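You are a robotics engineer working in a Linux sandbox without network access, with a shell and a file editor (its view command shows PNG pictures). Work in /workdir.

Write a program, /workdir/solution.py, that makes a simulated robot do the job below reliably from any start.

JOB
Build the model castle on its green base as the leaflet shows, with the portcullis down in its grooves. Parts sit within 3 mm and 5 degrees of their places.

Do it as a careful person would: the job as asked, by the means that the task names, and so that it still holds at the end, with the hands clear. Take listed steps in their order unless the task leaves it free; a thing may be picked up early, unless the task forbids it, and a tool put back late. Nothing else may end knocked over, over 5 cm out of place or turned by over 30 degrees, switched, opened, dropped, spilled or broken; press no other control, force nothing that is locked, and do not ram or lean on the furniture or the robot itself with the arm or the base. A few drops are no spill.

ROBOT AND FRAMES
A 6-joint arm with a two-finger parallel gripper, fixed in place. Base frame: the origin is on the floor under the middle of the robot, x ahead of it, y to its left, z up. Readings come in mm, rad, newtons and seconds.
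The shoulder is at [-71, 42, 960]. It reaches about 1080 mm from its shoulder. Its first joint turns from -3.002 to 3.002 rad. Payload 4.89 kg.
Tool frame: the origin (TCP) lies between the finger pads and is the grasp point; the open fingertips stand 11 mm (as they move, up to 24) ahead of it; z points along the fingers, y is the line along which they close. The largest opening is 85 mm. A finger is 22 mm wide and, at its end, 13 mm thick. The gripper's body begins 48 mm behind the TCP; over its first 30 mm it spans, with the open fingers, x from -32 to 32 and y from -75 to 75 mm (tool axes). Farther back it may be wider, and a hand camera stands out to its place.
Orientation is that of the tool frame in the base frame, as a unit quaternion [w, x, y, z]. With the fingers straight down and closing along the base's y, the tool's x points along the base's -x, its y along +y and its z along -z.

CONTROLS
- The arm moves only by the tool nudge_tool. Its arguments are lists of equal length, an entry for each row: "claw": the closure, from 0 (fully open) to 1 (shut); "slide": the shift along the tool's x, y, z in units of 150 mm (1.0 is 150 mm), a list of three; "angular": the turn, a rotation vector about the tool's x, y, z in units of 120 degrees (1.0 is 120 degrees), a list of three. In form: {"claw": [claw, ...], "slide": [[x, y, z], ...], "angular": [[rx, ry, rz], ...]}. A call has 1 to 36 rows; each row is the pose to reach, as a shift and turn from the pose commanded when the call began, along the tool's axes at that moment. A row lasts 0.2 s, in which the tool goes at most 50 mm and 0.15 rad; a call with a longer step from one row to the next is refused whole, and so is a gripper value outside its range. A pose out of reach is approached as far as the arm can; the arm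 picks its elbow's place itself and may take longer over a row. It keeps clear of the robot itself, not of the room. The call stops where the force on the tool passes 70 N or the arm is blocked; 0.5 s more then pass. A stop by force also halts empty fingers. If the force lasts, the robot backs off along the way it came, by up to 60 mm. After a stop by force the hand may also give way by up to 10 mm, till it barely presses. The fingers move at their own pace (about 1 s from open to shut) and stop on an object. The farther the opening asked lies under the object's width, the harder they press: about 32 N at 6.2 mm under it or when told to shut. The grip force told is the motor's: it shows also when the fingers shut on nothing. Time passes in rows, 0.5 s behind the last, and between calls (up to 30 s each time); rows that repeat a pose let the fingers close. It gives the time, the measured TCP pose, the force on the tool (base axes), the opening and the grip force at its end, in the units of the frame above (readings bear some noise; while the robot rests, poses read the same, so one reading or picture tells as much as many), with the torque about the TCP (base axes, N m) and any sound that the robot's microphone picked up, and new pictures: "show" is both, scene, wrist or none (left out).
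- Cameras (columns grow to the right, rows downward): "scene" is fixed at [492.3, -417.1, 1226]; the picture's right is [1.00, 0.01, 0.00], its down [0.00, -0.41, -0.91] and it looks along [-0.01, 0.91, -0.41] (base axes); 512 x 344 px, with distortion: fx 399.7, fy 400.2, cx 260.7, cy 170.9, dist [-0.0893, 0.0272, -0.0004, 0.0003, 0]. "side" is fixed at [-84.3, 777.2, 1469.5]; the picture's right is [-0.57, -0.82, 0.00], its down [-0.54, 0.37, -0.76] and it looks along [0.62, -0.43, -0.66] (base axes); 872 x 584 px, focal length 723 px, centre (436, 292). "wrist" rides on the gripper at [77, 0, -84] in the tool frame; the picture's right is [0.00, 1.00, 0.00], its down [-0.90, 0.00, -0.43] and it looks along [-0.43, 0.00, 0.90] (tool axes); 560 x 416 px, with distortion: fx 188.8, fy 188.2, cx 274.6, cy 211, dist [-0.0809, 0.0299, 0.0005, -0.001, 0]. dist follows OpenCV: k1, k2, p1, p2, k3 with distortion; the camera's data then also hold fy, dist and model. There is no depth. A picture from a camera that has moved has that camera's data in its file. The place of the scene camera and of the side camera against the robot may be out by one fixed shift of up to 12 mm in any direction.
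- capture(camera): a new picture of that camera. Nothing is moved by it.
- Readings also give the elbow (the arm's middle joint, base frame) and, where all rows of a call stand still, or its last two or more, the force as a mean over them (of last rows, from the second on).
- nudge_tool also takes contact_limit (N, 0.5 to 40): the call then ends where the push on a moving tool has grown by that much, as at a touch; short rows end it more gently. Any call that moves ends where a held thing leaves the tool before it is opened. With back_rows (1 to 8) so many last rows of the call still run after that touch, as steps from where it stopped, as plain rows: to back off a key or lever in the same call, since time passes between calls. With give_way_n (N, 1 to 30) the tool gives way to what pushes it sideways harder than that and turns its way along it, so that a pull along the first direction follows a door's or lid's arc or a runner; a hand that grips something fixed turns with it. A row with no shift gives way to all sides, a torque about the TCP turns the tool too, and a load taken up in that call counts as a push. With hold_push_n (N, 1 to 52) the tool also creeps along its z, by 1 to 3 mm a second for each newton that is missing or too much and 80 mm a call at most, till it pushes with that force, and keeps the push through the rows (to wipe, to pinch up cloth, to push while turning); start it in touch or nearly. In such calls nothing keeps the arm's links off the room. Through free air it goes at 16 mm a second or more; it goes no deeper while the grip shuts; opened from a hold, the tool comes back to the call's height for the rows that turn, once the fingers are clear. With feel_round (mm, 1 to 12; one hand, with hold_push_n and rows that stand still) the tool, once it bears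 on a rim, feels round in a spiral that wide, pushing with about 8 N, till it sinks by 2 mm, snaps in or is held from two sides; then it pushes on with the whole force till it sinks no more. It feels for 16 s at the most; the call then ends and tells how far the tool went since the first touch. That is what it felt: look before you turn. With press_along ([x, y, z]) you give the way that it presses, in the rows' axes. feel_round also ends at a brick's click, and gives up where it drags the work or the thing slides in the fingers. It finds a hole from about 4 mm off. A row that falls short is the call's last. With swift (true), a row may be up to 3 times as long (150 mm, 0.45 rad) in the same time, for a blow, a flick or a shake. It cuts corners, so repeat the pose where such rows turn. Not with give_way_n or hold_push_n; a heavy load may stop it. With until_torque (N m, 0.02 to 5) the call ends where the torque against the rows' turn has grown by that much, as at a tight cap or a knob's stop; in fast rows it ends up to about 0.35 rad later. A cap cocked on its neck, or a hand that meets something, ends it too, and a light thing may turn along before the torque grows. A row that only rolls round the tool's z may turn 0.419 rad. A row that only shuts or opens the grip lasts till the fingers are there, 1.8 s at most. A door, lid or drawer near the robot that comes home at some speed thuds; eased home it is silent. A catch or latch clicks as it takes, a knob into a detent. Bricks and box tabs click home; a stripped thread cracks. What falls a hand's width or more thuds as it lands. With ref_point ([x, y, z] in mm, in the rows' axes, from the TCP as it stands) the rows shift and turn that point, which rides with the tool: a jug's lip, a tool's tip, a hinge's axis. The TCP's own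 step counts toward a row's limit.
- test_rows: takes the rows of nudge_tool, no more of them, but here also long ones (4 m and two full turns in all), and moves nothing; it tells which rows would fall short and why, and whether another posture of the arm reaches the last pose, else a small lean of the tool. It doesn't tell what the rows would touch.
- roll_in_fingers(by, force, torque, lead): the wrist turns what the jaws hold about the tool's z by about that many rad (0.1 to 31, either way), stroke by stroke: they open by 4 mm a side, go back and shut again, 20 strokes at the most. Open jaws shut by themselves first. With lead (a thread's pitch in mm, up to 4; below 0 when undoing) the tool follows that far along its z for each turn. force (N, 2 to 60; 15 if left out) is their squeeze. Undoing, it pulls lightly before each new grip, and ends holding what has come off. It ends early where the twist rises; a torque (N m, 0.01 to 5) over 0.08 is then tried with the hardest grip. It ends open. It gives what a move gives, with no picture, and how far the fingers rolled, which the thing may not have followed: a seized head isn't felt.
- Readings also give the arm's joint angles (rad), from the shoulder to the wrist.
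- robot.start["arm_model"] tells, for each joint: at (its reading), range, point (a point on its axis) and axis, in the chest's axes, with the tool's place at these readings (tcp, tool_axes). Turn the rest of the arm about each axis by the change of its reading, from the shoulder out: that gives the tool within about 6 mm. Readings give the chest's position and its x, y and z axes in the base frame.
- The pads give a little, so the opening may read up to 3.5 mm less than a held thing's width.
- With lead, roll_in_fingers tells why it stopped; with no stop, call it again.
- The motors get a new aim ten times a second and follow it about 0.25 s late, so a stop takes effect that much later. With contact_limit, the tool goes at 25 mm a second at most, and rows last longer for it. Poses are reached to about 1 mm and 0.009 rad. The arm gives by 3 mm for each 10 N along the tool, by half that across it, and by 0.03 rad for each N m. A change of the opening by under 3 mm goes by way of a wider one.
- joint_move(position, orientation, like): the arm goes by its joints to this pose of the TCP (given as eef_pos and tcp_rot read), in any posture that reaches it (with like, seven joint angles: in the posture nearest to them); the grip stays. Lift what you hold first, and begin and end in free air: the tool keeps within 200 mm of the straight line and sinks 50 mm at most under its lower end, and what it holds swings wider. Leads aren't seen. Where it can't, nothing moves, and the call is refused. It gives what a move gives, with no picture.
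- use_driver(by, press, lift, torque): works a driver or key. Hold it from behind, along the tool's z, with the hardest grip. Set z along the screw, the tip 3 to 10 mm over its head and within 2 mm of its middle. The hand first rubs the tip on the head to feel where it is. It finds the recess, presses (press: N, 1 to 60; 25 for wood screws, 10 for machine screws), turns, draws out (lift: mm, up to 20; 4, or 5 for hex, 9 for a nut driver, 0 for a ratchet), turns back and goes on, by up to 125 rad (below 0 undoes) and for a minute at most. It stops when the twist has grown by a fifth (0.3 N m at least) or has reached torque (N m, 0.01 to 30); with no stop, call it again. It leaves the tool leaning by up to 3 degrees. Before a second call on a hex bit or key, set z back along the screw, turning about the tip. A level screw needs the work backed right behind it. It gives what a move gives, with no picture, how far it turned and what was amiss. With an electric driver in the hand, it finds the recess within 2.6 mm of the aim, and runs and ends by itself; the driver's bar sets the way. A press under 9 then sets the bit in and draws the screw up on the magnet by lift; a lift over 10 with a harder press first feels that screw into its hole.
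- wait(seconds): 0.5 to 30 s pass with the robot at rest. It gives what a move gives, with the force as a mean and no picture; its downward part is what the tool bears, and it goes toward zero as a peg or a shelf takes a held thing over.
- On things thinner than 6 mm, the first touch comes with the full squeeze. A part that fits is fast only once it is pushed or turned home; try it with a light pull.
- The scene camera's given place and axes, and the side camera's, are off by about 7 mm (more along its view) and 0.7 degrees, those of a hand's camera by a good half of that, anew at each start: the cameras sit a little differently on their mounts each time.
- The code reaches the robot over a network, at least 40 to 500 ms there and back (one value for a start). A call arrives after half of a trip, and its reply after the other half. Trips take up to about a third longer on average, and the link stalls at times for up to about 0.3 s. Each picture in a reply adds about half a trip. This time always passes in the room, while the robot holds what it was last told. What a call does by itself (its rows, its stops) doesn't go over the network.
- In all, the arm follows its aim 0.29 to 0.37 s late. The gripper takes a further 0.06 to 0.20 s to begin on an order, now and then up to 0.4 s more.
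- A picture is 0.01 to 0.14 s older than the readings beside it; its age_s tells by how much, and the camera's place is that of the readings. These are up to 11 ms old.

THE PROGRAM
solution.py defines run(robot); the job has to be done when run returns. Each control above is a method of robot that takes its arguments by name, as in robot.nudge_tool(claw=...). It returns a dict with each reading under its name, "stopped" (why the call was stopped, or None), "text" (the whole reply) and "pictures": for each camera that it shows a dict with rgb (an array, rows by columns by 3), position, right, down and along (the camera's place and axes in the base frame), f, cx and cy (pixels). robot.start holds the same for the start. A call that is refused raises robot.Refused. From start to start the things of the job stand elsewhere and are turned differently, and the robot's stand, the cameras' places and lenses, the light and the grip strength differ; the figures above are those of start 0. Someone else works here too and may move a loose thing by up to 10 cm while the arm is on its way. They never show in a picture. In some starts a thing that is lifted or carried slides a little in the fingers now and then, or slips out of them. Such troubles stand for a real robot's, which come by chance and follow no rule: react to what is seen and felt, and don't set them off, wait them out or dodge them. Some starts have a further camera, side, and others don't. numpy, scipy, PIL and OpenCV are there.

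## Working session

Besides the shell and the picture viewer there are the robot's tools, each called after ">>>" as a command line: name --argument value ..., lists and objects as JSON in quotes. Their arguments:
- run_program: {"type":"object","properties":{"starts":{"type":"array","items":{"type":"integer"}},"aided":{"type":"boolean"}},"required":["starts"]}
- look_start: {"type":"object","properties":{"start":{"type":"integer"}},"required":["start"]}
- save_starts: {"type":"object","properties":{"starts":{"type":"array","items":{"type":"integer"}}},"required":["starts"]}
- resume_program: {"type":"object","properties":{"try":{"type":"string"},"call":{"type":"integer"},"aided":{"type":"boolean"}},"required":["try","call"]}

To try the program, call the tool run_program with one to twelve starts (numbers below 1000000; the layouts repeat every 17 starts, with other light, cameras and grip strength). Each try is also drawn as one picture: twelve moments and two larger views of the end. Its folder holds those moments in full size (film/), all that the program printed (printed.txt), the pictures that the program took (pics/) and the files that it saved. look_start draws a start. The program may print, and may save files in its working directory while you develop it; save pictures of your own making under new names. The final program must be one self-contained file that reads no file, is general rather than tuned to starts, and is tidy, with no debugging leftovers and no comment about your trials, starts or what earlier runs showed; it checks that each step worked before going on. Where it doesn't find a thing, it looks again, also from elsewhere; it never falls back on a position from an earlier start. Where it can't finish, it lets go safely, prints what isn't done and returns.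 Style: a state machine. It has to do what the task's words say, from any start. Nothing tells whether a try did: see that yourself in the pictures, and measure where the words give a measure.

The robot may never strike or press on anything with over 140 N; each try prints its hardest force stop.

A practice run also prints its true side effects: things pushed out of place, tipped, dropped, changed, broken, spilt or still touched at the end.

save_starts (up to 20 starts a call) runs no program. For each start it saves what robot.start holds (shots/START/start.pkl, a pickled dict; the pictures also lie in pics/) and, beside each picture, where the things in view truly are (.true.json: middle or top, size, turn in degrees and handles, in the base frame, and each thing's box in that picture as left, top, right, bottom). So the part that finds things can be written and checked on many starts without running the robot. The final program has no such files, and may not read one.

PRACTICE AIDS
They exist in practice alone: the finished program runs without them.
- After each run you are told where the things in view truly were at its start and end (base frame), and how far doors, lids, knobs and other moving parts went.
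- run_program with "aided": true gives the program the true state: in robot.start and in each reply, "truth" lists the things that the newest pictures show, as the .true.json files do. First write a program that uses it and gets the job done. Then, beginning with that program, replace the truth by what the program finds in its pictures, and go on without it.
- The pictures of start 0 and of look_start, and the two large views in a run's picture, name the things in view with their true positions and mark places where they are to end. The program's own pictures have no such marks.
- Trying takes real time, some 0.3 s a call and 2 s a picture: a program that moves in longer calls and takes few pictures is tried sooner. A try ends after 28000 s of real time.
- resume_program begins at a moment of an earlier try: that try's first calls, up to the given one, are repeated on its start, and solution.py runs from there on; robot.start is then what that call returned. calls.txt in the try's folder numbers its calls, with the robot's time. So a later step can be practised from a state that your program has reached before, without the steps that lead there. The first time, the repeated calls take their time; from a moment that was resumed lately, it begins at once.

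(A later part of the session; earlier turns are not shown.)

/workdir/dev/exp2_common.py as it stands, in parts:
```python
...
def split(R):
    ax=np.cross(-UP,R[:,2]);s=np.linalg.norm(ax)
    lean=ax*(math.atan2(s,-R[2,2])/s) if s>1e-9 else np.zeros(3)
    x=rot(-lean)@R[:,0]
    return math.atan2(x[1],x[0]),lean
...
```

```bash
cd /workdir/dev; cat src/60_scene.py; cat src/45_hand.py
```

```text
# ---------------------------------------------------------------- what is known of the table

FINDING_ORDER = (CONE, SHORT_DRUM, TURRET, TALL_DRUM, KEEP, PORTCULLIS, BATTLEMENT, ROOF, LINTEL, LONG_WALL, PIER,
                 SHORT_WALL)
SURE = 75  # the support at which a find counts
UNLIKELY = 0.85  # the share of its support that counts for a part on its head, or propped on other things

IN_HOLDER = np.array([5, 1, 0, 0.06, 0, 0.02])  # freedom of the portcullis in its holder
ON_PEG = np.array([1.5, 1.5, 0.4, 0.012, 0.012, 0.04])  # freedom of a seated part
OFF_PEG = np.array([2, 2, 2, 0.03, 0.03, 0.05])  # and of one that may not be
# The share of these that is left to thin parts, whose grooves or flat foot hold them in the ways that hardly show.
NO_ROLL = (1, 1, 1, 0.15, 1, 1)
SHARES = {PORTCULLIS: (0.1, 0.1, 1, 0.05, 0.05, 0.05), LINTEL: NO_ROLL, LONG_WALL: NO_ROLL, SHORT_WALL: NO_ROLL}


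class Scene:
    """The base with what is built on it, the loose parts, and everything that is to be left alone."""

    def __init__(self, base):
        self.base, self.slots = base, castle_plan()
        self.loose, self.fixed, self.holder = [], [], None
        self.blocked = []  # poses that the tool was kept from reaching
        self.frame = base.pose  # where the base stood at first
        self.chart = Chart(base.pose, (-520, -180), (400, 460), 2.0)
        self.table = base.pose[2, 3]
        self.clutter = np.zeros(self.chart.size[::-1], np.float32)  # heights of things that belong to no model
        self.table_top = np.zeros(self.chart.size[::-1], np.uint8)

    @property
    def built(self):
        return [slot.part for slot in self.slots if slot.part]

    @property
    def things(self):
        return [self.base, *self.built, *self.loose, *self.fixed]

    def place_of(self, slot):
        """Where a slot's part is to go, given the play of the parts that bear it."""
        bearers = [(under.part.pose, self.base.pose @ under.seat, UP * under.shape.height)
                   for under in slot.on if under.part]
        play = [apply(found, top) - apply(planned, top) for found, planned, top in bearers]
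        return shifted(self.base.pose @ slot.seat, sum(play) / max(len(play), 1) * LEVEL)

    def missing(self, shape):
        """How many parts of this shape are neither built in nor found."""
        wanted = sum(slot.shape is shape and not slot.part for slot in self.slots)
        return wanted - sum(part.shape is shape for part in self.loose)

    def find_in_holder(self, scan):
        """Looks for the holder with the portcullis in it: upright in its middle, unless it clearly stands otherwise."""
        known = self.others(self.holder)
        for both in scan.parts(PORTCULLIS_IN_HOLDER, 1, known):
            holder, part = Thing(HOLDER, both.pose), Thing(PORTCULLIS, shifted(both.pose, UP * HOLDER_FLOOR))
            views, others, loose = best_views(part, scan.views), [holder, *known], Thing(PORTCULLIS, part.pose)
            starts = [part.pose @ pose((x, 0, 0), rotation([lean, 0, 0]))
                      for x, lean in product((0, -7, 7), (0, -0.13, 0.13))]
            gain = best_fit(loose, starts, views, others, freedom=IN_HOLDER, frame=both.pose[:3, :3])
            gain -= fit(part, views, others, np.zeros(6), widths=NARROW)
            log("  holder", round(gain, 2), (inverse(part.pose) @ loose.pose)[:3, 3].round(1), round(tilt(loose.pose) / DEG, 1))
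            part = loose if gain > 0.1 else part
            if support(Thing(PORTCULLIS, part.pose), views, others) > SURE:
                self.fixed = [thing for thing in self.fixed if thing is not self.holder] + [holder]
                self.holder = holder
                self.loose.append(part)

    def find_standing(self, scan):
        """Looks for all parts as they are laid out."""
        for shape in FINDING_ORDER:
            if shape is PORTCULLIS:
                self.find_in_holder(scan)
            else:
                self.loose += scan.parts(shape, self.missing(shape), self.things)

    def find_fallen(self, scan, shape, guesses):
        """Looks for missing parts of a shape in any pose: at the guesses, on table and base, and on other things."""
        known = self.things
        for level in (0, PLATE):
            guesses = guesses + scan.parts(shape, self.missing(shape) + 1, known, rests_of(shape), level)
        merits = {thing: UNLIKELY if thing.pose[2, 2] < -0.7 else 1.0
                  for guess in guesses for thing in [Thing(shape, guess.pose), *rivals(guess)]}
        merits.update((thing, UNLIKELY) for thing in scan.propped(shape, known, np.maximum(*self.heights(scan.chart))))
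        astray = distance_to(self.table_top > 0, self.chart)
        for thing in merits:
            merits[thing] *= np.interp(sample(astray, self.chart.cells(thing.middle)), (30, 70), (1, 0.5))
            merits[thing] *= support(thing, best_views(thing, scan.views), known)
        log("  confirm", shape.name, [(round(tilt(t.pose) / DEG), *apply(inverse(self.base.pose), t.middle).round().astype(int).tolist(), round(merits[t])) for t in sorted(merits, key=merits.get, reverse=True)[:9]])
        self.loose += best_apart(merits, SURE, self.missing(shape), known)

    def on_seats(self, part, views):
        """Guesses for a part that may have dropped onto an open seat right under where it was."""
        for slot in self.slots:
            guess = Thing(slot.shape, self.place_of(slot))
            if slot.shape is part.shape and not slot.part and gap(guess.pose, part.pose) < 30:
                starts = [shifted(guess.pose, UP * height) for height in (0, 4, 7.5)]
                if best_fit(guess, starts, best_views(guess, views), self.things, freedom=PROPPED) > 0.62:
                    yield guess

    def moved(self, views):
        """The loose parts in whose places the views show bare table."""
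        near = [part for part in self.loose if min(np.linalg.norm(view.eye - part.middle) for view in views) < 330]
        return [part for part in near if bare_share(part, best_views(part, views), self.others(part)) > 0.45]

    def review(self, scan, sought):
        """Brings the loose parts up to date: the sought one and those that no longer fit are looked for anew."""
        doubtful, moved = [], self.moved(scan.views)
        for part in self.loose:
            views = [view for view in best_views(part, scan.views) if np.linalg.norm(view.eye - part.middle) < 330]
            trial = Thing(part.shape, part.pose)
            if len(views) > 1 and part not in moved:
                if part is not sought and best_fit(trial, [part.pose], views, self.others(part)) > 0.66:
                    part.pose = trial.pose
                else:
                    doubtful.append(part)
        self.loose = [part for part in self.loose if part not in doubtful + moved]
        if self.missing(PORTCULLIS):
            self.find_in_holder(scan)
        guesses = doubtful + list(self.on_seats(sought, scan.views) if sought else ())
        for shape in filter(self.missing, FINDING_ORDER):
            self.find_fallen(scan, shape, [guess for guess in guesses if guess.shape is shape])
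        for part in doubtful:
            if self.missing(part.shape) and not any(overlap(part, other) for other in self.loose):
                self.loose.append(part)

    def map_the_rest(self, views):
        """Maps the part of the table that the kit stands on, and the small things that no model explains."""
        outline = self.chart.cells(np.vstack([thing.corners for thing in [self.base, *self.loose]]))
        fill_hull(self.table_top, outline, 1)
        planes = [carved_plane(self.chart, views, height) for height in range(3, 76, 9)]
        solid = np.cumprod(planes, axis=0, dtype=np.uint8)
        known = distance_to(relief(self.chart, self.things) > 1, self.chart) < 9
        count, labels, boxes, _ = cv2.connectedComponentsWithStats(
            cv2.morphologyEx(solid[0] * ~known, cv2.MORPH_OPEN, np.ones((4, 4), np.uint8)))
        heights = cv2.dilate(solid.sum(0, dtype=np.float32) * 9, np.ones((3, 3), np.uint8))
        self.clutter[:] = 0
        for label in range(1, count):
            blob = labels == label
            if boxes[label, cv2.CC_STAT_AREA] * self.chart.step ** 2 < 9000 and heights[blob].max() > 20:
                self.clutter[blob] = heights[blob]

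    def heights(self, chart, without=None):
        """The height of the known things, and of the clutter, over each cell of a chart."""
        return (relief(chart, [thing for thing in self.things if thing is not without]),
                sample(self.clutter, self.chart.cells(chart.places(chart.all_cells()))))

    def skyline(self, floor=0.0):
        """A function that tells how far points must rise to be over all that is near them, and floor over the table."""
        near = cv2.getStructuringElement(cv2.MORPH_ELLIPSE, (15, 15))
        heights = np.maximum(cv2.dilate(np.maximum(*self.heights(self.chart)), near), floor) + self.table
        return lambda points: sample(heights, self.chart.cells(points)) - points[:, 2]

    def chart_around(self, place, span, step):
        x, y, _ = apply(inverse(self.chart.origin), place)
        return Chart(self.chart.origin, (x - span, y - span), (x + span, y + span), step)

    def others(self, *things):
        return [thing for thing in self.things if thing not in things]

    def refit_castle(self, views, others=(), **options):
        """Fits the base, with all that is built on it, to the views; returns the agreement."""
        return fit(self.base, views, [*self.loose, *others], riders=self.built, **options)

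    def move_castle(self, to):
        motion = to @ inverse(self.base.pose)
        for thing in [self.base, *self.built]:
            thing.pose = motion @ thing.pose

    def uncovered(self):
        """The slots whose parts are built in and have nothing over them."""
        built = [slot for slot in self.slots if slot.part]
        return [slot for slot in built
                if not any(gap(slot.seat, other.seat) < 42 and other.seat[2, 3] > slot.seat[2, 3] for other in built)]

    def is_seated(self, slot, views):
        """Measures a built-in part in the views, and returns whether it sits in its place."""
        part, others, seat = slot.part, self.others(slot.part), self.base.pose @ slot.seat
        free, share = Thing(part.shape, part.pose), SHARES.get(part.shape, 1)
        starts = [shifted(part.pose, UP * height) for height in (0, 4, 7.5)]
        agreement = best_fit(free, starts, views, others, freedom=OFF_PEG * share, frame=seat[:3, :3])
        off = inverse(seat) @ free.pose
        distance = np.linalg.norm(apply(off, part.shape.middle) - part.shape.middle)
        angle = math.hypot(tilt(off), wrap(heading(off), part.shape.turn) if part.shape.turn else 0)
        seated = agreement > 0.55 + 0.6 * bare_share(free, views, others) and distance < 3 and angle < 5 * DEG
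        log("  placed" if seated else "  NOTE off", part.shape.name, round(agreement, 2), ((free.middle - apply(seat, part.shape.middle)) @ self.base.pose[:3, :3]).round(1), round(angle / DEG, 1))
        if seated:
            fit(part, views, others, ON_PEG * share, seat[:3, :3], NARROW)
        else:
            part.pose = free.pose
        return seated


# ---------------------------------------------------------------- the hand and its camera

MAT_COLOUR = (-0.16, -0.19)


def tip_ahead(opening):
    """How far the fingertips stand ahead of the TCP."""
    return math.sqrt(57.5 ** 2 - (opening / 2 - 5.7) ** 2) - 33


def mirrored(blocks):
    return [(half, np.array(profile, float) * [side, 1]) for half, profile in blocks for side in (1, -1)]


def outer_links(opening):
    """The links that drive the fingers, as blocks like those of hand_blocks."""
    face, tip = opening / 2, tip_ahead(opening)
    swing = 0.58 - math.asin((face - 5.7) / 57.5)
    y, z = 37.6 + 31.7 * math.cos(swing), -83.5 + 31.7 * math.sin(swing)
    return mirrored([(11, [(face + 20, tip - 51), (face + 31, tip - 47), (y, z + 4), (y, z - 7), (30, -90)])])


def hand_blocks(opening):
    """The hand as convex blocks, each a half width along the tool's x and a profile in its y and z."""
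    face, tip = opening / 2, tip_ahead(opening)
    pad = [(face, tip), (face + 13, tip), (face + 13, tip - 38), (face, tip - 38)]
    finger = np.add((face, tip), [(5, -22), (14, -22), (31, -46), (31, -57), (2, -50)])
    inner_link = [(face + 2, tip - 39), (face + 14, tip - 41), (20, -80), (6, -76)]
    palm = np.array([(-24.0, -56), (24, -56), (43, -80), (43, -150), (-43, -150), (-43, -80)])
    return mirrored([(11, pad), (13.5, finger), (19.5, inner_link)]) + outer_links(opening) + [(32, palm)]


@lru_cache
def hand_skin(opening):
    """Points over the hand, its camera and the arm's last link, in the tool's frame."""
    points = list(product((-64, -50, 50, 68, 85, 102), (-18, 0, 18), (-72, -95, -118)))
    points += [(50 * math.cos(a), 50 * math.sin(a), z) for a in np.arange(12) * math.pi / 6 for z in (-140, -175, -210)]
    tip, inner, outer = tip_ahead(opening), opening / 2 + 14, opening / 2 + 36
    front = tip - 27 - 0.22 * opening
    knuckles = mirrored([(5, [(inner, front), (outer, front), (outer, tip - 57), (inner, tip - 57)])])
    for half, profile in hand_blocks(opening) + knuckles:
        outline = np.vstack([profile] + [along_line(a, b, 6)[0] for a, b in zip(profile, np.roll(profile, 1, 0))])
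        points += [(x, y, z) for x in np.linspace(-half, half, 5 if half > 5 else 3) for y, z in outline if z > -115]
    return np.array(points, float)


def bareness(tones, colours):
    """How surely each pixel shows a bare surface: smooth, and of one of these colours."""
    tones = blur(tones, 1.1)
    miss = np.full(tones.shape[:2], 9, np.float32)
    for colour in colours:
        miss = np.minimum(miss, np.hypot(tones[..., 1] - colour[0], 0.7 * (tones[..., 2] - colour[1])))
    ripple = np.sqrt(blur((tones[..., 0] - blur(tones[..., 0], 1.5)) ** 2, 1.5))
    return np.clip((0.13 - miss) / 0.05, 0, 1) * np.clip((0.03 - ripple) / 0.018, 0, 1)


class Camera:
    """The hand camera. Its mount is known roughly at first, and exactly once it is calibrated."""

    def __init__(self, arm):
        self.arm, self.white, self.bare = arm, np.zeros(3, np.float32), []
        self.nominal = self.mount = inverse(arm.pose) @ View(arm.reply["pictures"]["wrist"]).pose

    def view(self, reply):
        """The hand camera's picture in a reply, with the hand masked out."""
        view = View(reply["pictures"]["wrist"])
        view.tool = pose(reply["eef_pos"], view.pose[:3, :3] @ self.nominal[:3, :3].T)
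        view.pose = view.tool @ self.mount
        for half, profile in hand_blocks(reply["grip_width"]) + outer_links(FULL_OPENING):
            profile = np.maximum(profile, [-99, -100])
            outline = np.vstack([profile + (np.roll(profile, 1, 0) - profile) * t for t in (0, 0.33, 0.67)])
            pixels = view.project(apply(view.tool, [(x, y, z) for x in (-half, 0, half) for y, z in outline]))
            fill_hull(view.clear, np.clip(pixels, -2000, 2000), 0)
        view.tones -= self.white
        view.free = bareness(view.tones, self.bare)
        margin = 17 if self.mount is self.nominal else 7
        view.clear = cv2.erode(view.clear, np.ones((margin, margin), np.uint8))
        return view

    def learn_colours(self, views, base):
        """Takes the base's pegs as white, and the colour round the base as the table's."""
        def colour(points):
            pixels = [view.project(apply(base.pose, points)) for view in views]
            return np.median(np.vstack([sample(v.tones, p)[v.shows(p)] for v, p in zip(views, pixels)]), axis=0)
        white = colour([(x + d, y, PLATE + 7) for x in (-85, 85) for y in (-60, 60) for d in (-2, 0, 2)])
        table = colour([(x, y, 0) for x in range(-200, 201, 8) for y in range(-90, 180, 8) if abs(x) > 140 or y > 115])
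        self.white, self.bare = self.white + white, [(table - white)[1:], MAT_COLOUR]

    def look(self, *goals, **options):
        """Moves through the goals (or stays), and takes a picture at rest."""
        if not self.arm.move(*(goals or [self.arm.pose]), rest=2, show="wrist", **options):
            self.arm.move(self.arm.pose, rest=1, show="wrist")
        return self.view(self.arm.reply)


IN_HAND = np.array([1.0, 0.5, 0.15, 0.01, 0.025, 0.012])  # freedom of a held part, in the tool's axes
SLID_IN_HAND = np.array([2.5, 0.7, 4, 0.015, 0.2, 0.03])


def ledges(view):
    """The picture's level edges, freed of light and shade."""
    tones = blur(view.tones * np.float32([1, 0.5, 0.5]), 0.7)
    rise = cv2.blur(np.linalg.norm(np.gradient(tones, axis=0), axis=2), (3, 1))
    rise /= blur(rise, 3) + 0.012
    return rise - blur(rise, 2.5)


class Load:
    """A part in the fingers. It rides with the hand camera, so it looks the same for as long as it doesn't slide."""

    def __init__(self, arm, part, view):
        self.arm, self.shape, self.width, self.squeeze = arm, part.shape, arm.opening, arm.squeeze
        self.gripped = self.in_hand = inverse(view.tool) @ part.pose
        outline = np.zeros_like(view.clear)
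        for solid in part.shape.solids:
            fill_hull(outline, np.round(view.project(apply(part.pose, solid.corners))), 1)
        masks = cv2.erode(outline, np.ones((5, 5))), cv2.dilate(cv2.erode(outline, np.ones((1, 3))), np.ones((5, 1)))
        self.pixels = [np.argwhere(mask * view.clear > 0)[:, ::-1] for mask in masks]
        self.patterns = [sample(image, pixels) for image, pixels in zip((grain(view), ledges(view)), self.pixels)]

    @property
    def part(self):
        return Thing(self.shape, self.arm.pose @ self.in_hand)

    @property
    def foot(self):
        return self.in_hand[:3, 3]

    @property
    def grip(self):
        return Grip(inverse(self.in_hand), self.width)

    @property
    def is_gone(self):
        return self.arm.opening < self.width - min(3.5, 0.6 * self.width)

    def likeness(self, view):
        """How well the part's pattern matches where it was, and at best higher or lower in the picture."""
        if len(self.pixels[0]) < 250:
            return 1.0, 0.0
        shifts, match = np.arange(-20, 21), 0
        for image, pixels, before in zip((grain(view), ledges(view)), self.pixels, self.patterns):
            now = sample(image, pixels + np.outer(shifts, [0, 1])[:, None])
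            match = match + unit(now - now.mean(1, keepdims=True)) @ unit(before - before.mean()) / 2
        return match[abs(shifts) < 2].max(), match[abs(shifts) > 1].max()

    def track(self, view, others):
        """Refits the part to the view, and returns whether it is still held as it was gripped."""
        held, slid = (Thing(self.shape, view.tool @ self.gripped) for _ in range(2))
        frame, (here, elsewhere) = view.tool[:3, :3], self.likeness(view)
        agreement = fit(held, [view], others, IN_HAND, frame, NARROW)
        firm = self.arm.squeeze > 0.6 * self.squeeze and here > max(elsewhere, 0.12)
        if not firm or here < 0.25:
            starts = [shifted(turned(slid.pose, frame[:, 1] * turn, view.tool[:3, 3]), -UP * drop)
                      for drop in (0, -6, 3, 6, 10, 14, 19) for turn in (0, -0.15, 0.15)]
            firm &= best_fit(slid, starts, [view], others, freedom=SLID_IN_HAND, frame=frame) < agreement + 0.1
        self.in_hand = inverse(view.tool) @ (held if firm else slid).pose
        log("  in hand" if firm else "  SLID", f"{agreement:.2f}", (self.in_hand - self.gripped)[:3, 3].round(1), (rotation_vector((self.in_hand @ inverse(self.gripped))[:3, :3]) / DEG).round(1), self.arm.squeeze, f"like {here:.2f} {elsewhere:.2f}")
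        return firm
```

```bash
cd /workdir/dev; cat src/55_find.py; cat build.py; cat endv.py
```

```text
# ---------------------------------------------------------------- finding parts

# For each material: its chroma (with the pegs as white) and how far it may be from that.
COLOURS = {"pale": (0.02, 0.03, 0.13), "slate": (0.05, 0.06, 0.14), "stone": (0.10, 0.12, 0.18),
           "wood": (0.36, 0.42, 0.25), "dark": (0.45, 0.33, 0.25), "brown": (0.58, 0.26, 0.25),
           "red": (1.4, 0.25, 0.95), "blue": (-0.6, -0.7, 0.5), "gold": (0.2, 0.3, 1.5), "lawn": (-0.1, 0.6, 0.6)}


def faces_seen(thing, view, others):
    """The pixels of the thing's skin, and which of them the view shows."""
    points, normals = thing.skin, thing.shape.skin_normal @ thing.pose[:3, :3].T
    facing = (unit(view.eye - points) * normals).sum(1) > 0.3
    return view.project(points), facing & in_sight(view, points + 0.5 * normals, [thing, *others])


def colour_match(thing, views, others=()):
    """How much of the thing's visible surface has its colour, in warmer or cooler light; each material counts."""
    wanted = np.array([COLOURS[m] for m in thing.shape.skin_material])
    warmths = np.array([-0.2, -0.1, 0, 0.1])[:, None, None]
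    seen, right = np.zeros(len(wanted)), np.zeros((len(warmths), len(wanted)))
    for view in views:
        pixels, shown = faces_seen(thing, view, others)
        chroma = np.mean([sample(view.tones, pixels + d) for d in product((-0.7, 0.7), repeat=2)], 0)[:, 1:]
        seen += shown
        right += shown * (np.linalg.norm(chroma - warmths - wanted[:, :2], axis=2) < wanted[:, 2])
    groups = [thing.shape.skin_material == m for m in set(thing.shape.skin_material)]
    return float(sum(right[:, g].sum(1) / math.sqrt(seen[g].sum() + 1) for g in groups).max()
                 / (sum(seen[g].sum() / math.sqrt(seen[g].sum() + 1) for g in groups) + 1))


def bare_share(thing, views, others=()):
    """How much of the thing's visible surface looks like bare table."""
    bare = [sample(view.free, pixels)[shown] for view in views for pixels, shown in [faces_seen(thing, view, others)]]
    return float(sum(part.sum() for part in bare) / (sum(map(len, bare)) + 15))


def best_views(thing, views, count=5):
    """The nearest views that show most of the thing."""
    points = thing.skin[::7]
    shown = [view for view in views if view.shows(view.project(points)).mean() > 0.6]
    return sorted(shown, key=lambda view: np.linalg.norm(view.eye - thing.middle))[:count]


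def template(shape, rest):
    """What a resting shape should leave on the charts: (kind of plane, height, points, values) for each."""
    points, ways, weights = shape.edges(apply(inverse(rest), (0.1, 0.2, 5000)))
    points, ways = apply(rest, points), ways @ rest[:3, :3].T
    weights = weights * np.hypot(ways[:, 0], ways[:, 1]) ** 2 * np.where(points[:, 2] < 1.5, 0.25, 1)
    heights = (np.round(points[:, 2] / 3) * 3).astype(int)
    levels = sorted(set(heights), key=lambda h: -weights[heights == h].sum())[:3]
    values = -weights * np.exp(2j * np.arctan2(ways[:, 1], ways[:, 0])) / weights[np.isin(heights, levels)].sum()
    terms = [(edge_plane, h, points[heights == h], values[heights == h]) for h in levels]
    span = np.arange(-shape.reach - 35, shape.reach + 35, 2.0)
    for height in (6, 6 * round(apply(rest, shape.corners)[:, 2].max() * 0.11)):
        grid = np.array([(x, y, height) for x in span for y in span])
        distance = clearance(shape.hull, apply(inverse(rest), grid))
        inside, ring = distance < -0.5, (distance > 4) & (distance < 10)
        values = 0.2 * (inside / max(inside.sum(), 1) - ring / max(ring.sum(), 1))
        terms.append((filled_plane, height, grid[inside | ring], values[inside | ring]))
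    return terms


class Scan:
    """Scores every place and turn of a shape against what several views show of the table."""

    def __init__(self, chart, views):
        self.chart, self.views, self.spectra = chart, views, {}
        self.clashing = []  # good fits that reach into a known thing, and so may be propped on it
        self.size = tuple(next_fast_len(n + 40) for n in chart.size[::-1])

    def spectrum(self, kind, height):
        if (kind, height) not in self.spectra:
            plane = blur(kind(self.chart, self.views, height), 0.7)
            plane = plane if plane.ndim == 2 else plane[..., 0] + np.complex64(1j) * plane[..., 1]
            self.spectra[kind, height] = fft2(plane, self.size)
        return self.spectra[kind, height]

    def peaks(self, terms, yaws, count, allowed, apart=16):
        """The poses at which a template scores best, with their scores."""
        best, best_yaw = np.zeros((2, *allowed.shape), np.float32)
        for yaw in yaws:
            spectrum = 0
            for kind, height, points, values in terms:
                cells = np.round(apply(upright(0, 0, 0, yaw), points)[:, :2] / self.chart.step).astype(int)
                kernel = np.zeros(self.size, np.complex64)
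                np.add.at(kernel, (cells[:, 1], cells[:, 0]), values * np.exp(2j * yaw * (kind is edge_plane)))
                spectrum = spectrum + self.spectrum(kind, height) * fft2(kernel).conj()
            score = ifft2(spectrum).real[:best.shape[0], :best.shape[1]] * allowed
            best_yaw[score > best] = yaw
            best = np.maximum(best, score)
        found = []
        for _ in range(count):
            _, score, _, cell = cv2.minMaxLoc(best)
            found.append((upright(*self.chart.places(cell), heading(self.chart.origin) + best_yaw[cell[::-1]]), score))
            cv2.circle(best, cell, round(apart / self.chart.step), 0, -1)
        return found

    def leaflets(self):
        """The leaflets behind the chart's middle, found by the whole line of their foot or by its right end."""
        boards, allowed = [], self.chart.all_cells()[..., 1] > 0.5 * self.chart.size[1]
        for length, count in ((446, 3), (190, 8)):
            points = np.array([(x, y, 0.0) for x in range(-length, 25, 2) for y in range(-10, 13, 2)])
            beyond, y = abs(points[:, 0] + 211) - 211, points[:, 1]
            zones = [(beyond < 0) & (y > 0), (beyond < 0) & (y < 0),
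                     (abs(beyond + 12) < 12) & (y > 0), (beyond > 2) & (y > 0)]
            values = sum(sign * zone / zone.sum() for sign, zone in zip((0.3, -0.3, 0.2, -0.2), zones))
            terms = [(kind, 0, points, values) for kind in (filled_plane, paper_plane)]
            peaks = self.peaks(terms, np.arange(-14, 15) * DEG, count, allowed, apart=40)
            boards += [Thing(LEAFLET, place) for place, _ in peaks]
        agreement = {board: fit(board, self.views, widths=(4, 3, 2, 1)) for board in boards}
        for board in (board for board in boards if 0.5 < agreement[board] < 0.7):
            starts = [board.pose @ upright(x, 0, 0) for x in (0, -60, -40, -20, 20, 40, 60)]
            agreement[board] = best_fit(board, starts, self.views, widths=(4, 3, 2, 1))
        found = []
        for board in sorted(boards, key=agreement.get, reverse=True):
            log("leaflet", apply(inverse(self.chart.origin), board.pose[:3, 3]).round(), round(agreement[board], 2), quiet=True)
            if agreement[board] > 0.68 and all(gap(board.pose, other.pose) > 400 for other in found):
                found.append(board)
        return found

    def parts(self, shape, count, known, rests=(np.eye(4),), level=0.0):
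        """Up to count things of this shape, apart from the known things, that rest in one of these ways on a level."""
        heights = relief(self.chart, known)
        allowed = (distance_to(heights > level + 1, self.chart) > 6) & (heights > level - 1)
        guesses, merits, found = [], {}, []
        for rest in rests if allowed.any() else ():
            terms = [(kind, height + level, points, values) for kind, height, points, values in template(shape, rest)]
            period = shape.turn if tilt(rest) < 0.01 else 2 * math.pi
            yaws = np.linspace(0, period, max(1, round(period * shape.reach / 3.5)), endpoint=False)
            guesses += [(score, Thing(shape, shifted(place @ rest, UP * level)))
                        for place, score in self.peaks(terms, yaws, 70, allowed)]
        for rank, (score, thing) in enumerate(sorted(guesses, key=lambda pair: -pair[0])):
            if score < 0.2 or (rank > count + 2 and sum(merits[one] > 0.97 for one in found) == count):
                break
            views = best_views(thing, self.views)
            if fit(thing, views, known) > 0.45 and colour_match(thing, views, known) > 0.4:
                merits[thing] = refit(thing, views, known) + 0.2 * colour_match(thing, views, known) + 0.2 * score
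                found = best_apart(merits, 0.88, count, known)
        self.clashing += [thing for thing in merits if merits[thing] > 0.88 and any(overlap(thing, k) for k in known)]
        log("  ", shape.name, [(round(merits[t], 2), t in found) for t in sorted(merits, key=merits.get, reverse=True)[:count + 2]], quiet=True)
        return found

    @cached_property
    def surfaces(self):
        return surfaces(self.chart, self.views)

    def propped(self, shape, known, skyline):
        """Things of this shape that seem to lie on other things or to lean against them."""
        leaflets = distance_to(relief(self.chart, [one for one in known if one.shape is LEAFLET]) > 0, self.chart) < 15
        starts = [thing.pose for thing in self.clashing if thing.shape is shape]
        for start in starts + Tumbler(self, shape, skyline, barred=leaflets).best_poses(40):
            thing = Thing(shape, start)
            views = best_views(thing, self.views)
            if colour_match(thing, views, known) > 0.3:
                agreement = fit(thing, views, known, PROPPED, widths=(3.5, 2.5, 1.5, 0.9))
                log("   propped", apply(inverse(self.chart.origin), thing.middle).round(), round(tilt(thing.pose) / DEG), round(agreement, 2), quiet=True)
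                if agreement > 0.62 and thing.bottom > self.chart.origin[2, 3] - 3:
                    ups = np.array([rest[2, :3] for rest in rests_of(shape)])
                    yield Thing(shape, max((thing.pose @ turn for turn in symmetries(shape)),
                                           key=lambda same: (ups @ same[2, :3]).max()))


class Tumbler:
    """A random search for the poses in which a shape lies anyhow on the known things and matches a scan's surfaces.

    A trial is a row of a rotation vector, the cell under the shape's middle, and a lift; lengths are in cells.
    """

    def __init__(self, scan, shape, skyline, barred):
        self.chart, self.shape, self.chance = scan.chart, shape, np.random.default_rng(0)
        (agreement, bare), step, sparse = scan.surfaces, scan.chart.step, max(1, len(shape.skin) // 160)
        new = np.arange(len(agreement))[:, None, None] * step > cv2.dilate(skyline, np.ones((5, 5))).clip(2) + 3
        self.merit, self.bare = (agreement - 0.35 * blur(agreement.max(0), 1)) * new, bare + 3 * barred
        self.floor = cv2.erode(skyline, np.ones((3, 3))) / step
        self.skin, self.normals = (shape.skin[::sparse] - shape.middle) / step, shape.skin_normal[::sparse]

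    def lay(self, trials):
        """Lays the shape down for each trial; returns how well it then matches, and the level of its middle."""
        axes = rotation(trials[:, :3])
        points = (axes @ self.skin.T).swapaxes(0, 1)
        x, y = (np.clip(points[k] + trials[:, 3 + k, None] + 0.5, 0, self.chart.size[k] - 1).astype(int)
                for k in (0, 1))
        levels = (self.floor[y, x] - points[2]).max(1) + trials[:, 5]
        z = np.clip(points[2] + levels[:, None] + 0.8, 0, len(self.merit) - 1).astype(int)
        upward = np.clip(axes[:, 2] @ self.normals.T + 0.3, 0, 1)
        return (self.merit[z, y, x] * upward - 0.25 * self.bare[z, y, x]).mean(1) - 0.004 * abs(trials[:, 5]), levels

    def select(self, trials, count):
        """The best trials, with no more than a quarter of them from any one neighbourhood."""
        chosen, taken = [], Counter()
        for trial in trials[np.argsort(-self.lay(trials)[0])]:
            near = tuple(trial[3:5] // 30)
            taken[near] += 1
            if taken[near] <= count / 4:
                chosen.append(trial)
        return np.array(chosen[:count])

    def best_poses(self, count, starts=30000):
        """Lays the shape over the likely cells in random ways, and improves the best of these by shrinking steps."""
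        odds = np.maximum((self.merit - self.bare).max(0), 1e-3).ravel() ** 2
        y, x = np.unravel_index(self.chance.choice(len(odds), starts, p=odds / odds.sum()), self.floor.shape)
        rests = self.chance.choice([(0, 0, 0), *FALLS[self.shape]], starts) * DEG
        leans, yaws = self.chance.normal(0, 0.35, (starts, 3)), self.chance.uniform(-math.pi, math.pi, (starts, 1))
        turns = Rotation.from_matrix(rotation(UP * yaws) @ rotation(leans) @ rotation(rests))
        cells = (np.c_[x, y, 0 * x] - turns.apply(self.chance.choice(self.skin, starts))) * LEVEL
        trials = self.select(np.c_[turns.as_rotvec(), cells], 15 * count)
        for size in np.geomspace(5, 1, 90):
            steps = self.chance.normal(0, size, trials.shape) * [*[1.6 / self.shape.reach] * 3, 0.35, 0.35, 0.14]
            trials += steps * (self.lay(trials + steps)[0] > self.lay(trials)[0])[:, None]
        trials = self.select(trials, count)
        return [self.chart.origin @ pose(np.r_[trial[3:5], level] * self.chart.step, rotation(trial[:3]))
                @ pose(-self.shape.middle) for trial, level in zip(trials, self.lay(trials)[1])]


def refit(thing, views, others):
    """Fits a resting thing, also trying the poses that its rows of merlons could be mistaken for."""
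    starts = [thing.pose]
    if thing.shape in (LONG_WALL, SHORT_WALL, LINTEL, PIER):
        starts += [thing.pose @ upright(x, 0, 0) for x in (-13, -6, 6, 13)]
    if thing.shape is PIER:
        starts += [thing.pose @ upright(x, 0, 0, math.pi) for x in (-8, 0, 8)]
    if thing.shape is BATTLEMENT and abs(thing.pose[2, 2]) > 0.5:
        starts += [thing.pose @ upright(0, 0, 0, a * DEG) for a in (15, 30)]
    starts = [start for start in starts if abs(Thing(thing.shape, start).bottom - thing.bottom) < 1]
    return best_fit(thing, starts, views, others)


def rests_of(shape):
    """The poses in which a shape can rest: upright first, then fallen."""
    return [resting(shape, rotation(np.array(turn) * DEG)) for turn in [(0, 0, 0), *FALLS[shape]]]


def support(thing, views, others):
    """Fits the thing, and returns by how many pixels' worth its edges show better than they would by chance."""
    agreement = fit(thing, views, others) - 0.5 * bare_share(thing, views, others)
    return (agreement - 0.5) * sum(edge_profiles(thing, view, others)[2].sum() for view in views)


def rivals(thing):
    """The thing in each way that it could rest on its spot, square to how it seems to rest."""
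    x, y, _ = thing.pose[:3, np.argmin(abs(thing.pose[2, :2]))]
    spot = (*thing.middle[:2], thing.bottom)
    return [Thing(thing.shape, upright(*spot, math.atan2(y, x) + turn * DEG) @ rest)
            for rest in rests_of(thing.shape) for turn in (0, 90, 180, 270)]


def overlap(thing, other):
    """Whether two things would have to reach into each other by more than their pegs."""
    if np.linalg.norm(thing.middle - other.middle) > thing.shape.reach + other.shape.reach:
        return False
    return any(clearance(a.shape.hull, apply(inverse(a.pose) @ b.pose, b.shape.core)).min() < -1.4
               for a, b in ((thing, other), (other, thing)))


def best_apart(merits, least, count, known):
    """Up to count of the best things, with more than the least merit, that are clear of the known and each other."""
    found = []
    for thing in sorted(merits, key=merits.get, reverse=True):
        if merits[thing] > least and len(found) < count and not any(overlap(thing, one) for one in known + found):
            found.append(thing)
    return found


import glob,sys,re
src=''.join(open(f).read() for f in sorted(glob.glob('/workdir/dev/src/*.py')))
lg=open('/workdir/dev/dev_log.py').read()
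open('/workdir/dev/lib.py','w').write(src+'\n'+lg)
if sys.argv[1:]==['final']:
    out=''.join(l for l in src.splitlines(True) if not re.match(r'\s*log\(',l))
    open('/workdir/solution.py','w').write(out.rstrip()+'\n')
elif len(sys.argv)>1:
    extra=''.join(open(f).read() for f in sys.argv[1:] if f!='-')
    open('/workdir/solution.py','w').write(src+'\n'+lg+'\n'+extra)
"""contact sheet of the end of final-build runs: endv.py RUN"""
import sys,glob,json,numpy as np,cv2
from PIL import Image
from lib import *
run=sys.argv[1]; rows=[]
for d in sorted(glob.glob(f'/workdir/runs/{run}_start*')):
    fs=sorted(glob.glob(d+'/pics/*_wrist.png'),key=lambda f:int(f.split('/')[-1].split('_')[0]))[-5:]
    V=[]
    for f in fs:
        p=json.load(open(f[:-4]+'.json')); p['rgb']=np.array(Image.open(f).convert('RGB')); v=View(p); v.rgb=p['rgb']; V.append(v)
    v=V[2]; n=v.pose[:3,2].copy(); n[2]=0; n=unit(n); mid=v.eye+n*(77+70); mid[2]=790
    ims=[]
    for k,size in ((2,230),(4,230)):
        v=V[k]; c=v.project(mid-n*20)
        im=cv2.resize(cv2.getRectSubPix(v.rgb[...,::-1].copy(),(size,size),tuple(map(float,c))),(400,400),interpolation=cv2.INTER_CUBIC)
        im=(255*(im/255.)**.7).astype(np.uint8)
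        ims.append(cv2.putText(im,d.split('start')[-1],(5,22),0,.7,(0,255,255),2))
    rows.append(np.hstack(ims))
for k in range(0,len(rows),6):
    r=rows[k:k+6]
    while len(r)%2: r.append(r[0]*0)
    cv2.imwrite(f'/workdir/v/end{k//6}.png',np.vstack([np.hstack(r[i:i+2]) for i in range(0,len(r),2)]))
```

```bash
cd /workdir/dev; cat > q1.py <<'EOF'
import sys,glob,json,numpy as np,cv2
from PIL import Image
d='/workdir/runs/031_start308'
fs=sorted(glob.glob(d+'/pics/*_wrist.png'),key=lambda f:int(f.split('/')[-1].split('_')[0]))
print(len(fs))
a,b=int(sys.argv[1]),int(sys.argv[2])
ims=[cv2.putText(cv2.resize(cv2.imread(f),None,fx=.7,fy=.7,interpolation=cv2.INTER_AREA),f.split('/')[-1][:3],(5,20),0,.7,(0,255,255),2) for f in fs if a<=int(f.split('/')[-1][:3])<=b]
while len(ims)%4: ims.append(ims[0]*0)
cv2.imwrite('/workdir/v/a.png',np.vstack([np.hstack(ims[i:i+4]) for i in range(0,len(ims),4)]))
EOF
ls ../runs/031_start308/pics/*_wrist.png | sed 's/.*\///; s/_wrist.png//' | tr '\n' ' '; python3 q1.py 395 450
```

```text
000 004 005 007 008 010 011 012 014 015 017 018 019 020 022 023 024 025 027 030 031 032 033 035 036 037 038 040 041 044 047 051 052 055 058 065 066 067 070 071 073 074 075 076 080 083 084 087 092 104 105 106 111 115 116 119 122 131 132 133 138 143 144 147 152 158 159 160 164 168 169 171 175 180 181 182 188 190 191 193 198 207 208 209 215 218 219 221 226 238 239 240 246 250 251 253 258 269 270 271 277 280 281 283 288 301 302 303 310 313 314 316 326 327 328 329 330 331 335 338 339 341 344 356 357 358 363 366 367 370 374 384 385 386 391 396 397 400 404 409 410 411 416 419 420 423 427 438 439 440 445 454 455 457 461 467 468 469 474 479 480 482 485 495 496 497 502 506 507 510 512 523 524 525 529 533 534 536 540 548 549 550 555 558 559 561 565 572 573 574 580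 586 587 589 592 597 598 599 605 609 610 612 616 621 622 624 625 626 627 628 210
```

View /workdir/v/a.png

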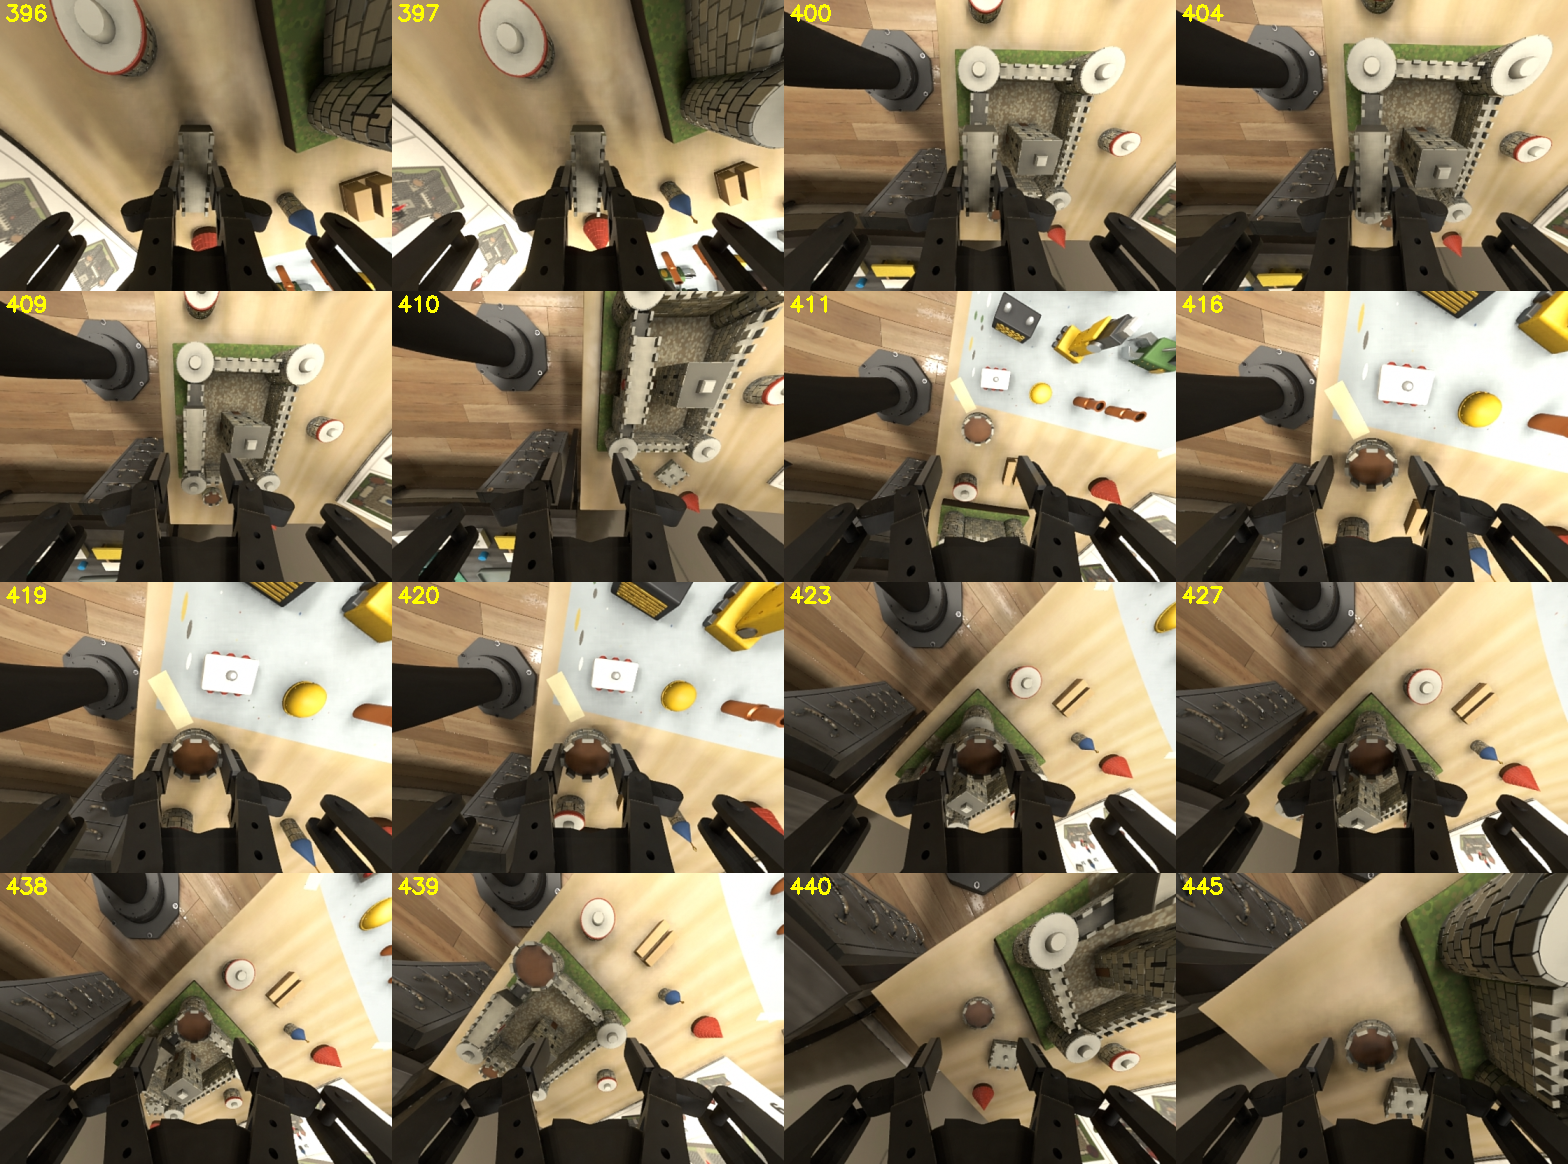

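```bash
cd /workdir/dev; cat > q2.py <<'EOF'
import sys,glob,json,numpy as np,cv2
d='/workdir/runs/031_start308/pics/'
ims=[]
for n,c,s in [(411,(278,196),50),(416,(280,248),100),(419,(280,248),100),(427,(280,248),100),(438,(278,217),70),(439,(205,135),100),(440,(275,200),60),(445,(278,245),100),(454,(280,248),100),(455,(280,248),100),(461,(280,248),100),(467,(278,217),70)]:
    im=cv2.imread(d+f'{n}_wrist.png')
    im=cv2.resize(cv2.getRectSubPix(im,(s,s),c),(400,400),interpolation=cv2.INTER_CUBIC)
    im=(255*(im/255.)**.6).astype(np.uint8)
    ims.append(cv2.putText(im,str(n),(5,20),0,.7,(0,255,255),2))
cv2.imwrite('/workdir/v/a.png',np.vstack([np.hstack(ims[i:i+4]) for i in range(0,len(ims),4)]))
EOF
python3 q2.py
```

```text
(no output)
```

View /workdir/v/a.png

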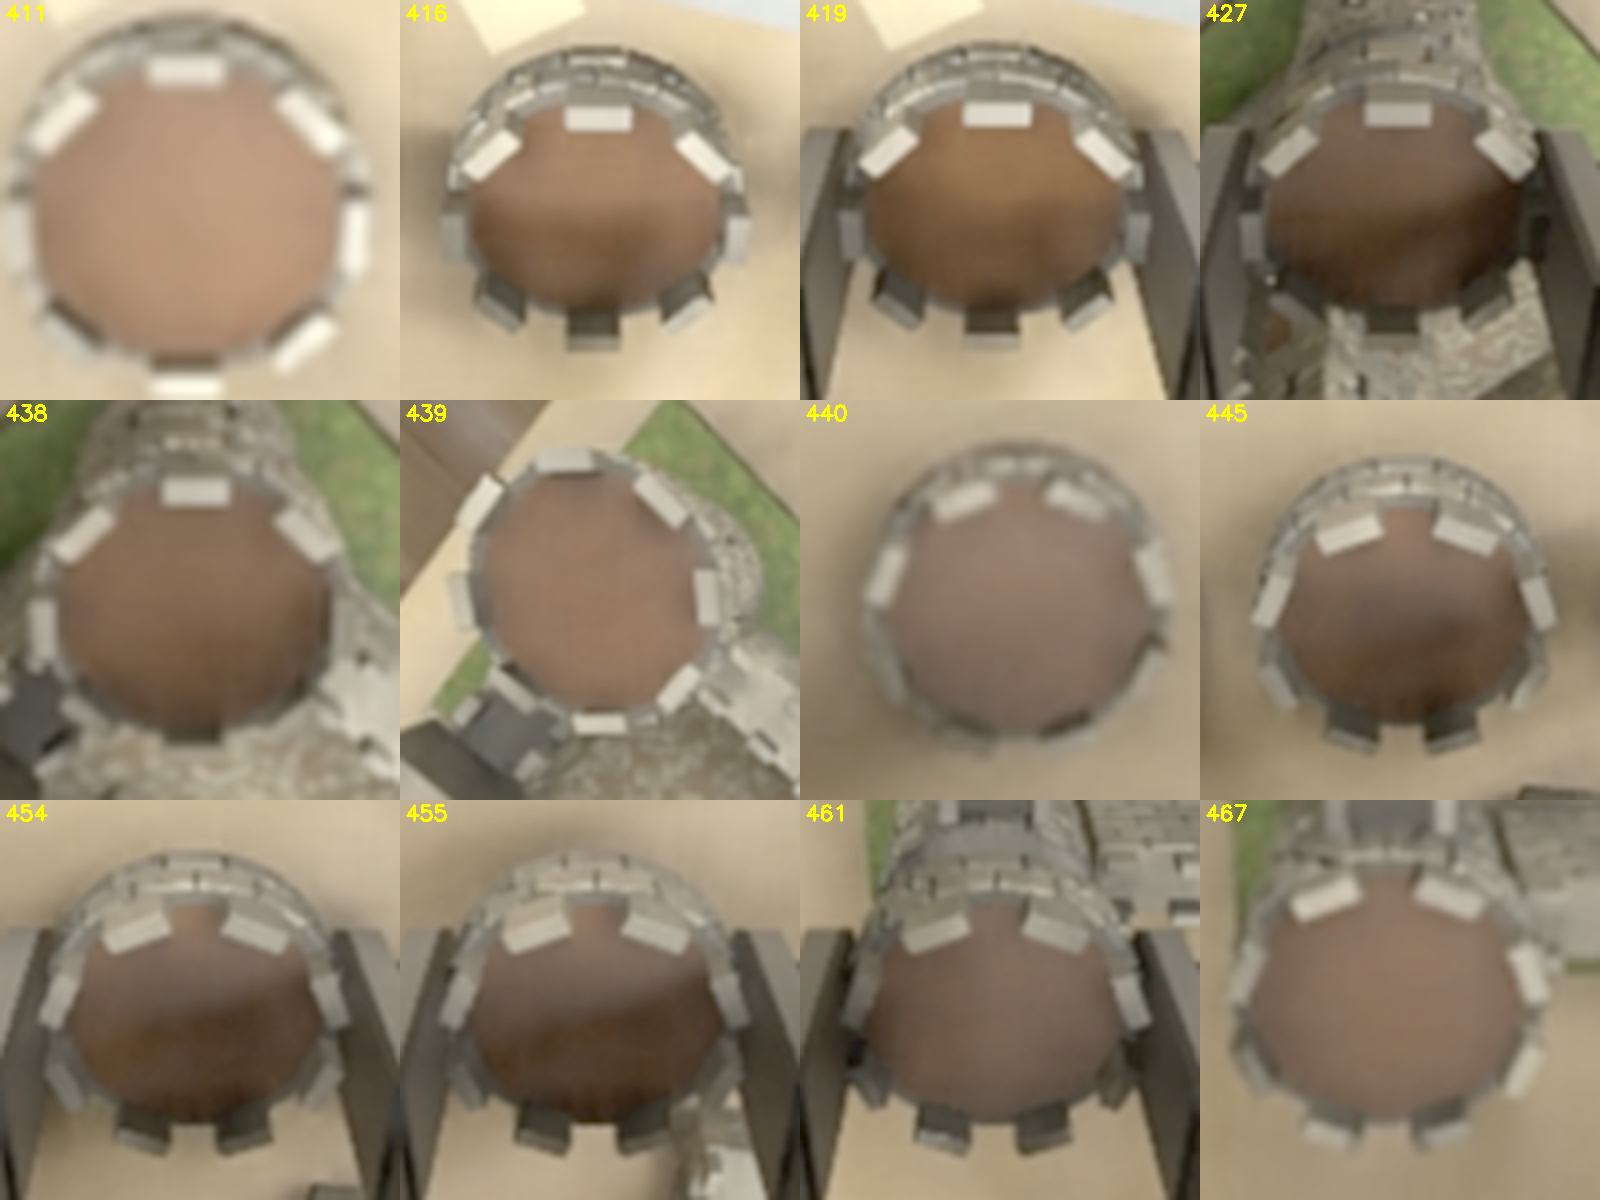

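>>> save_starts --starts '[308]'

```text
shots/308: start.pkl, pics/000_scene.true.json, pics/000_wrist.true.json, pics/000_side.true.json
```

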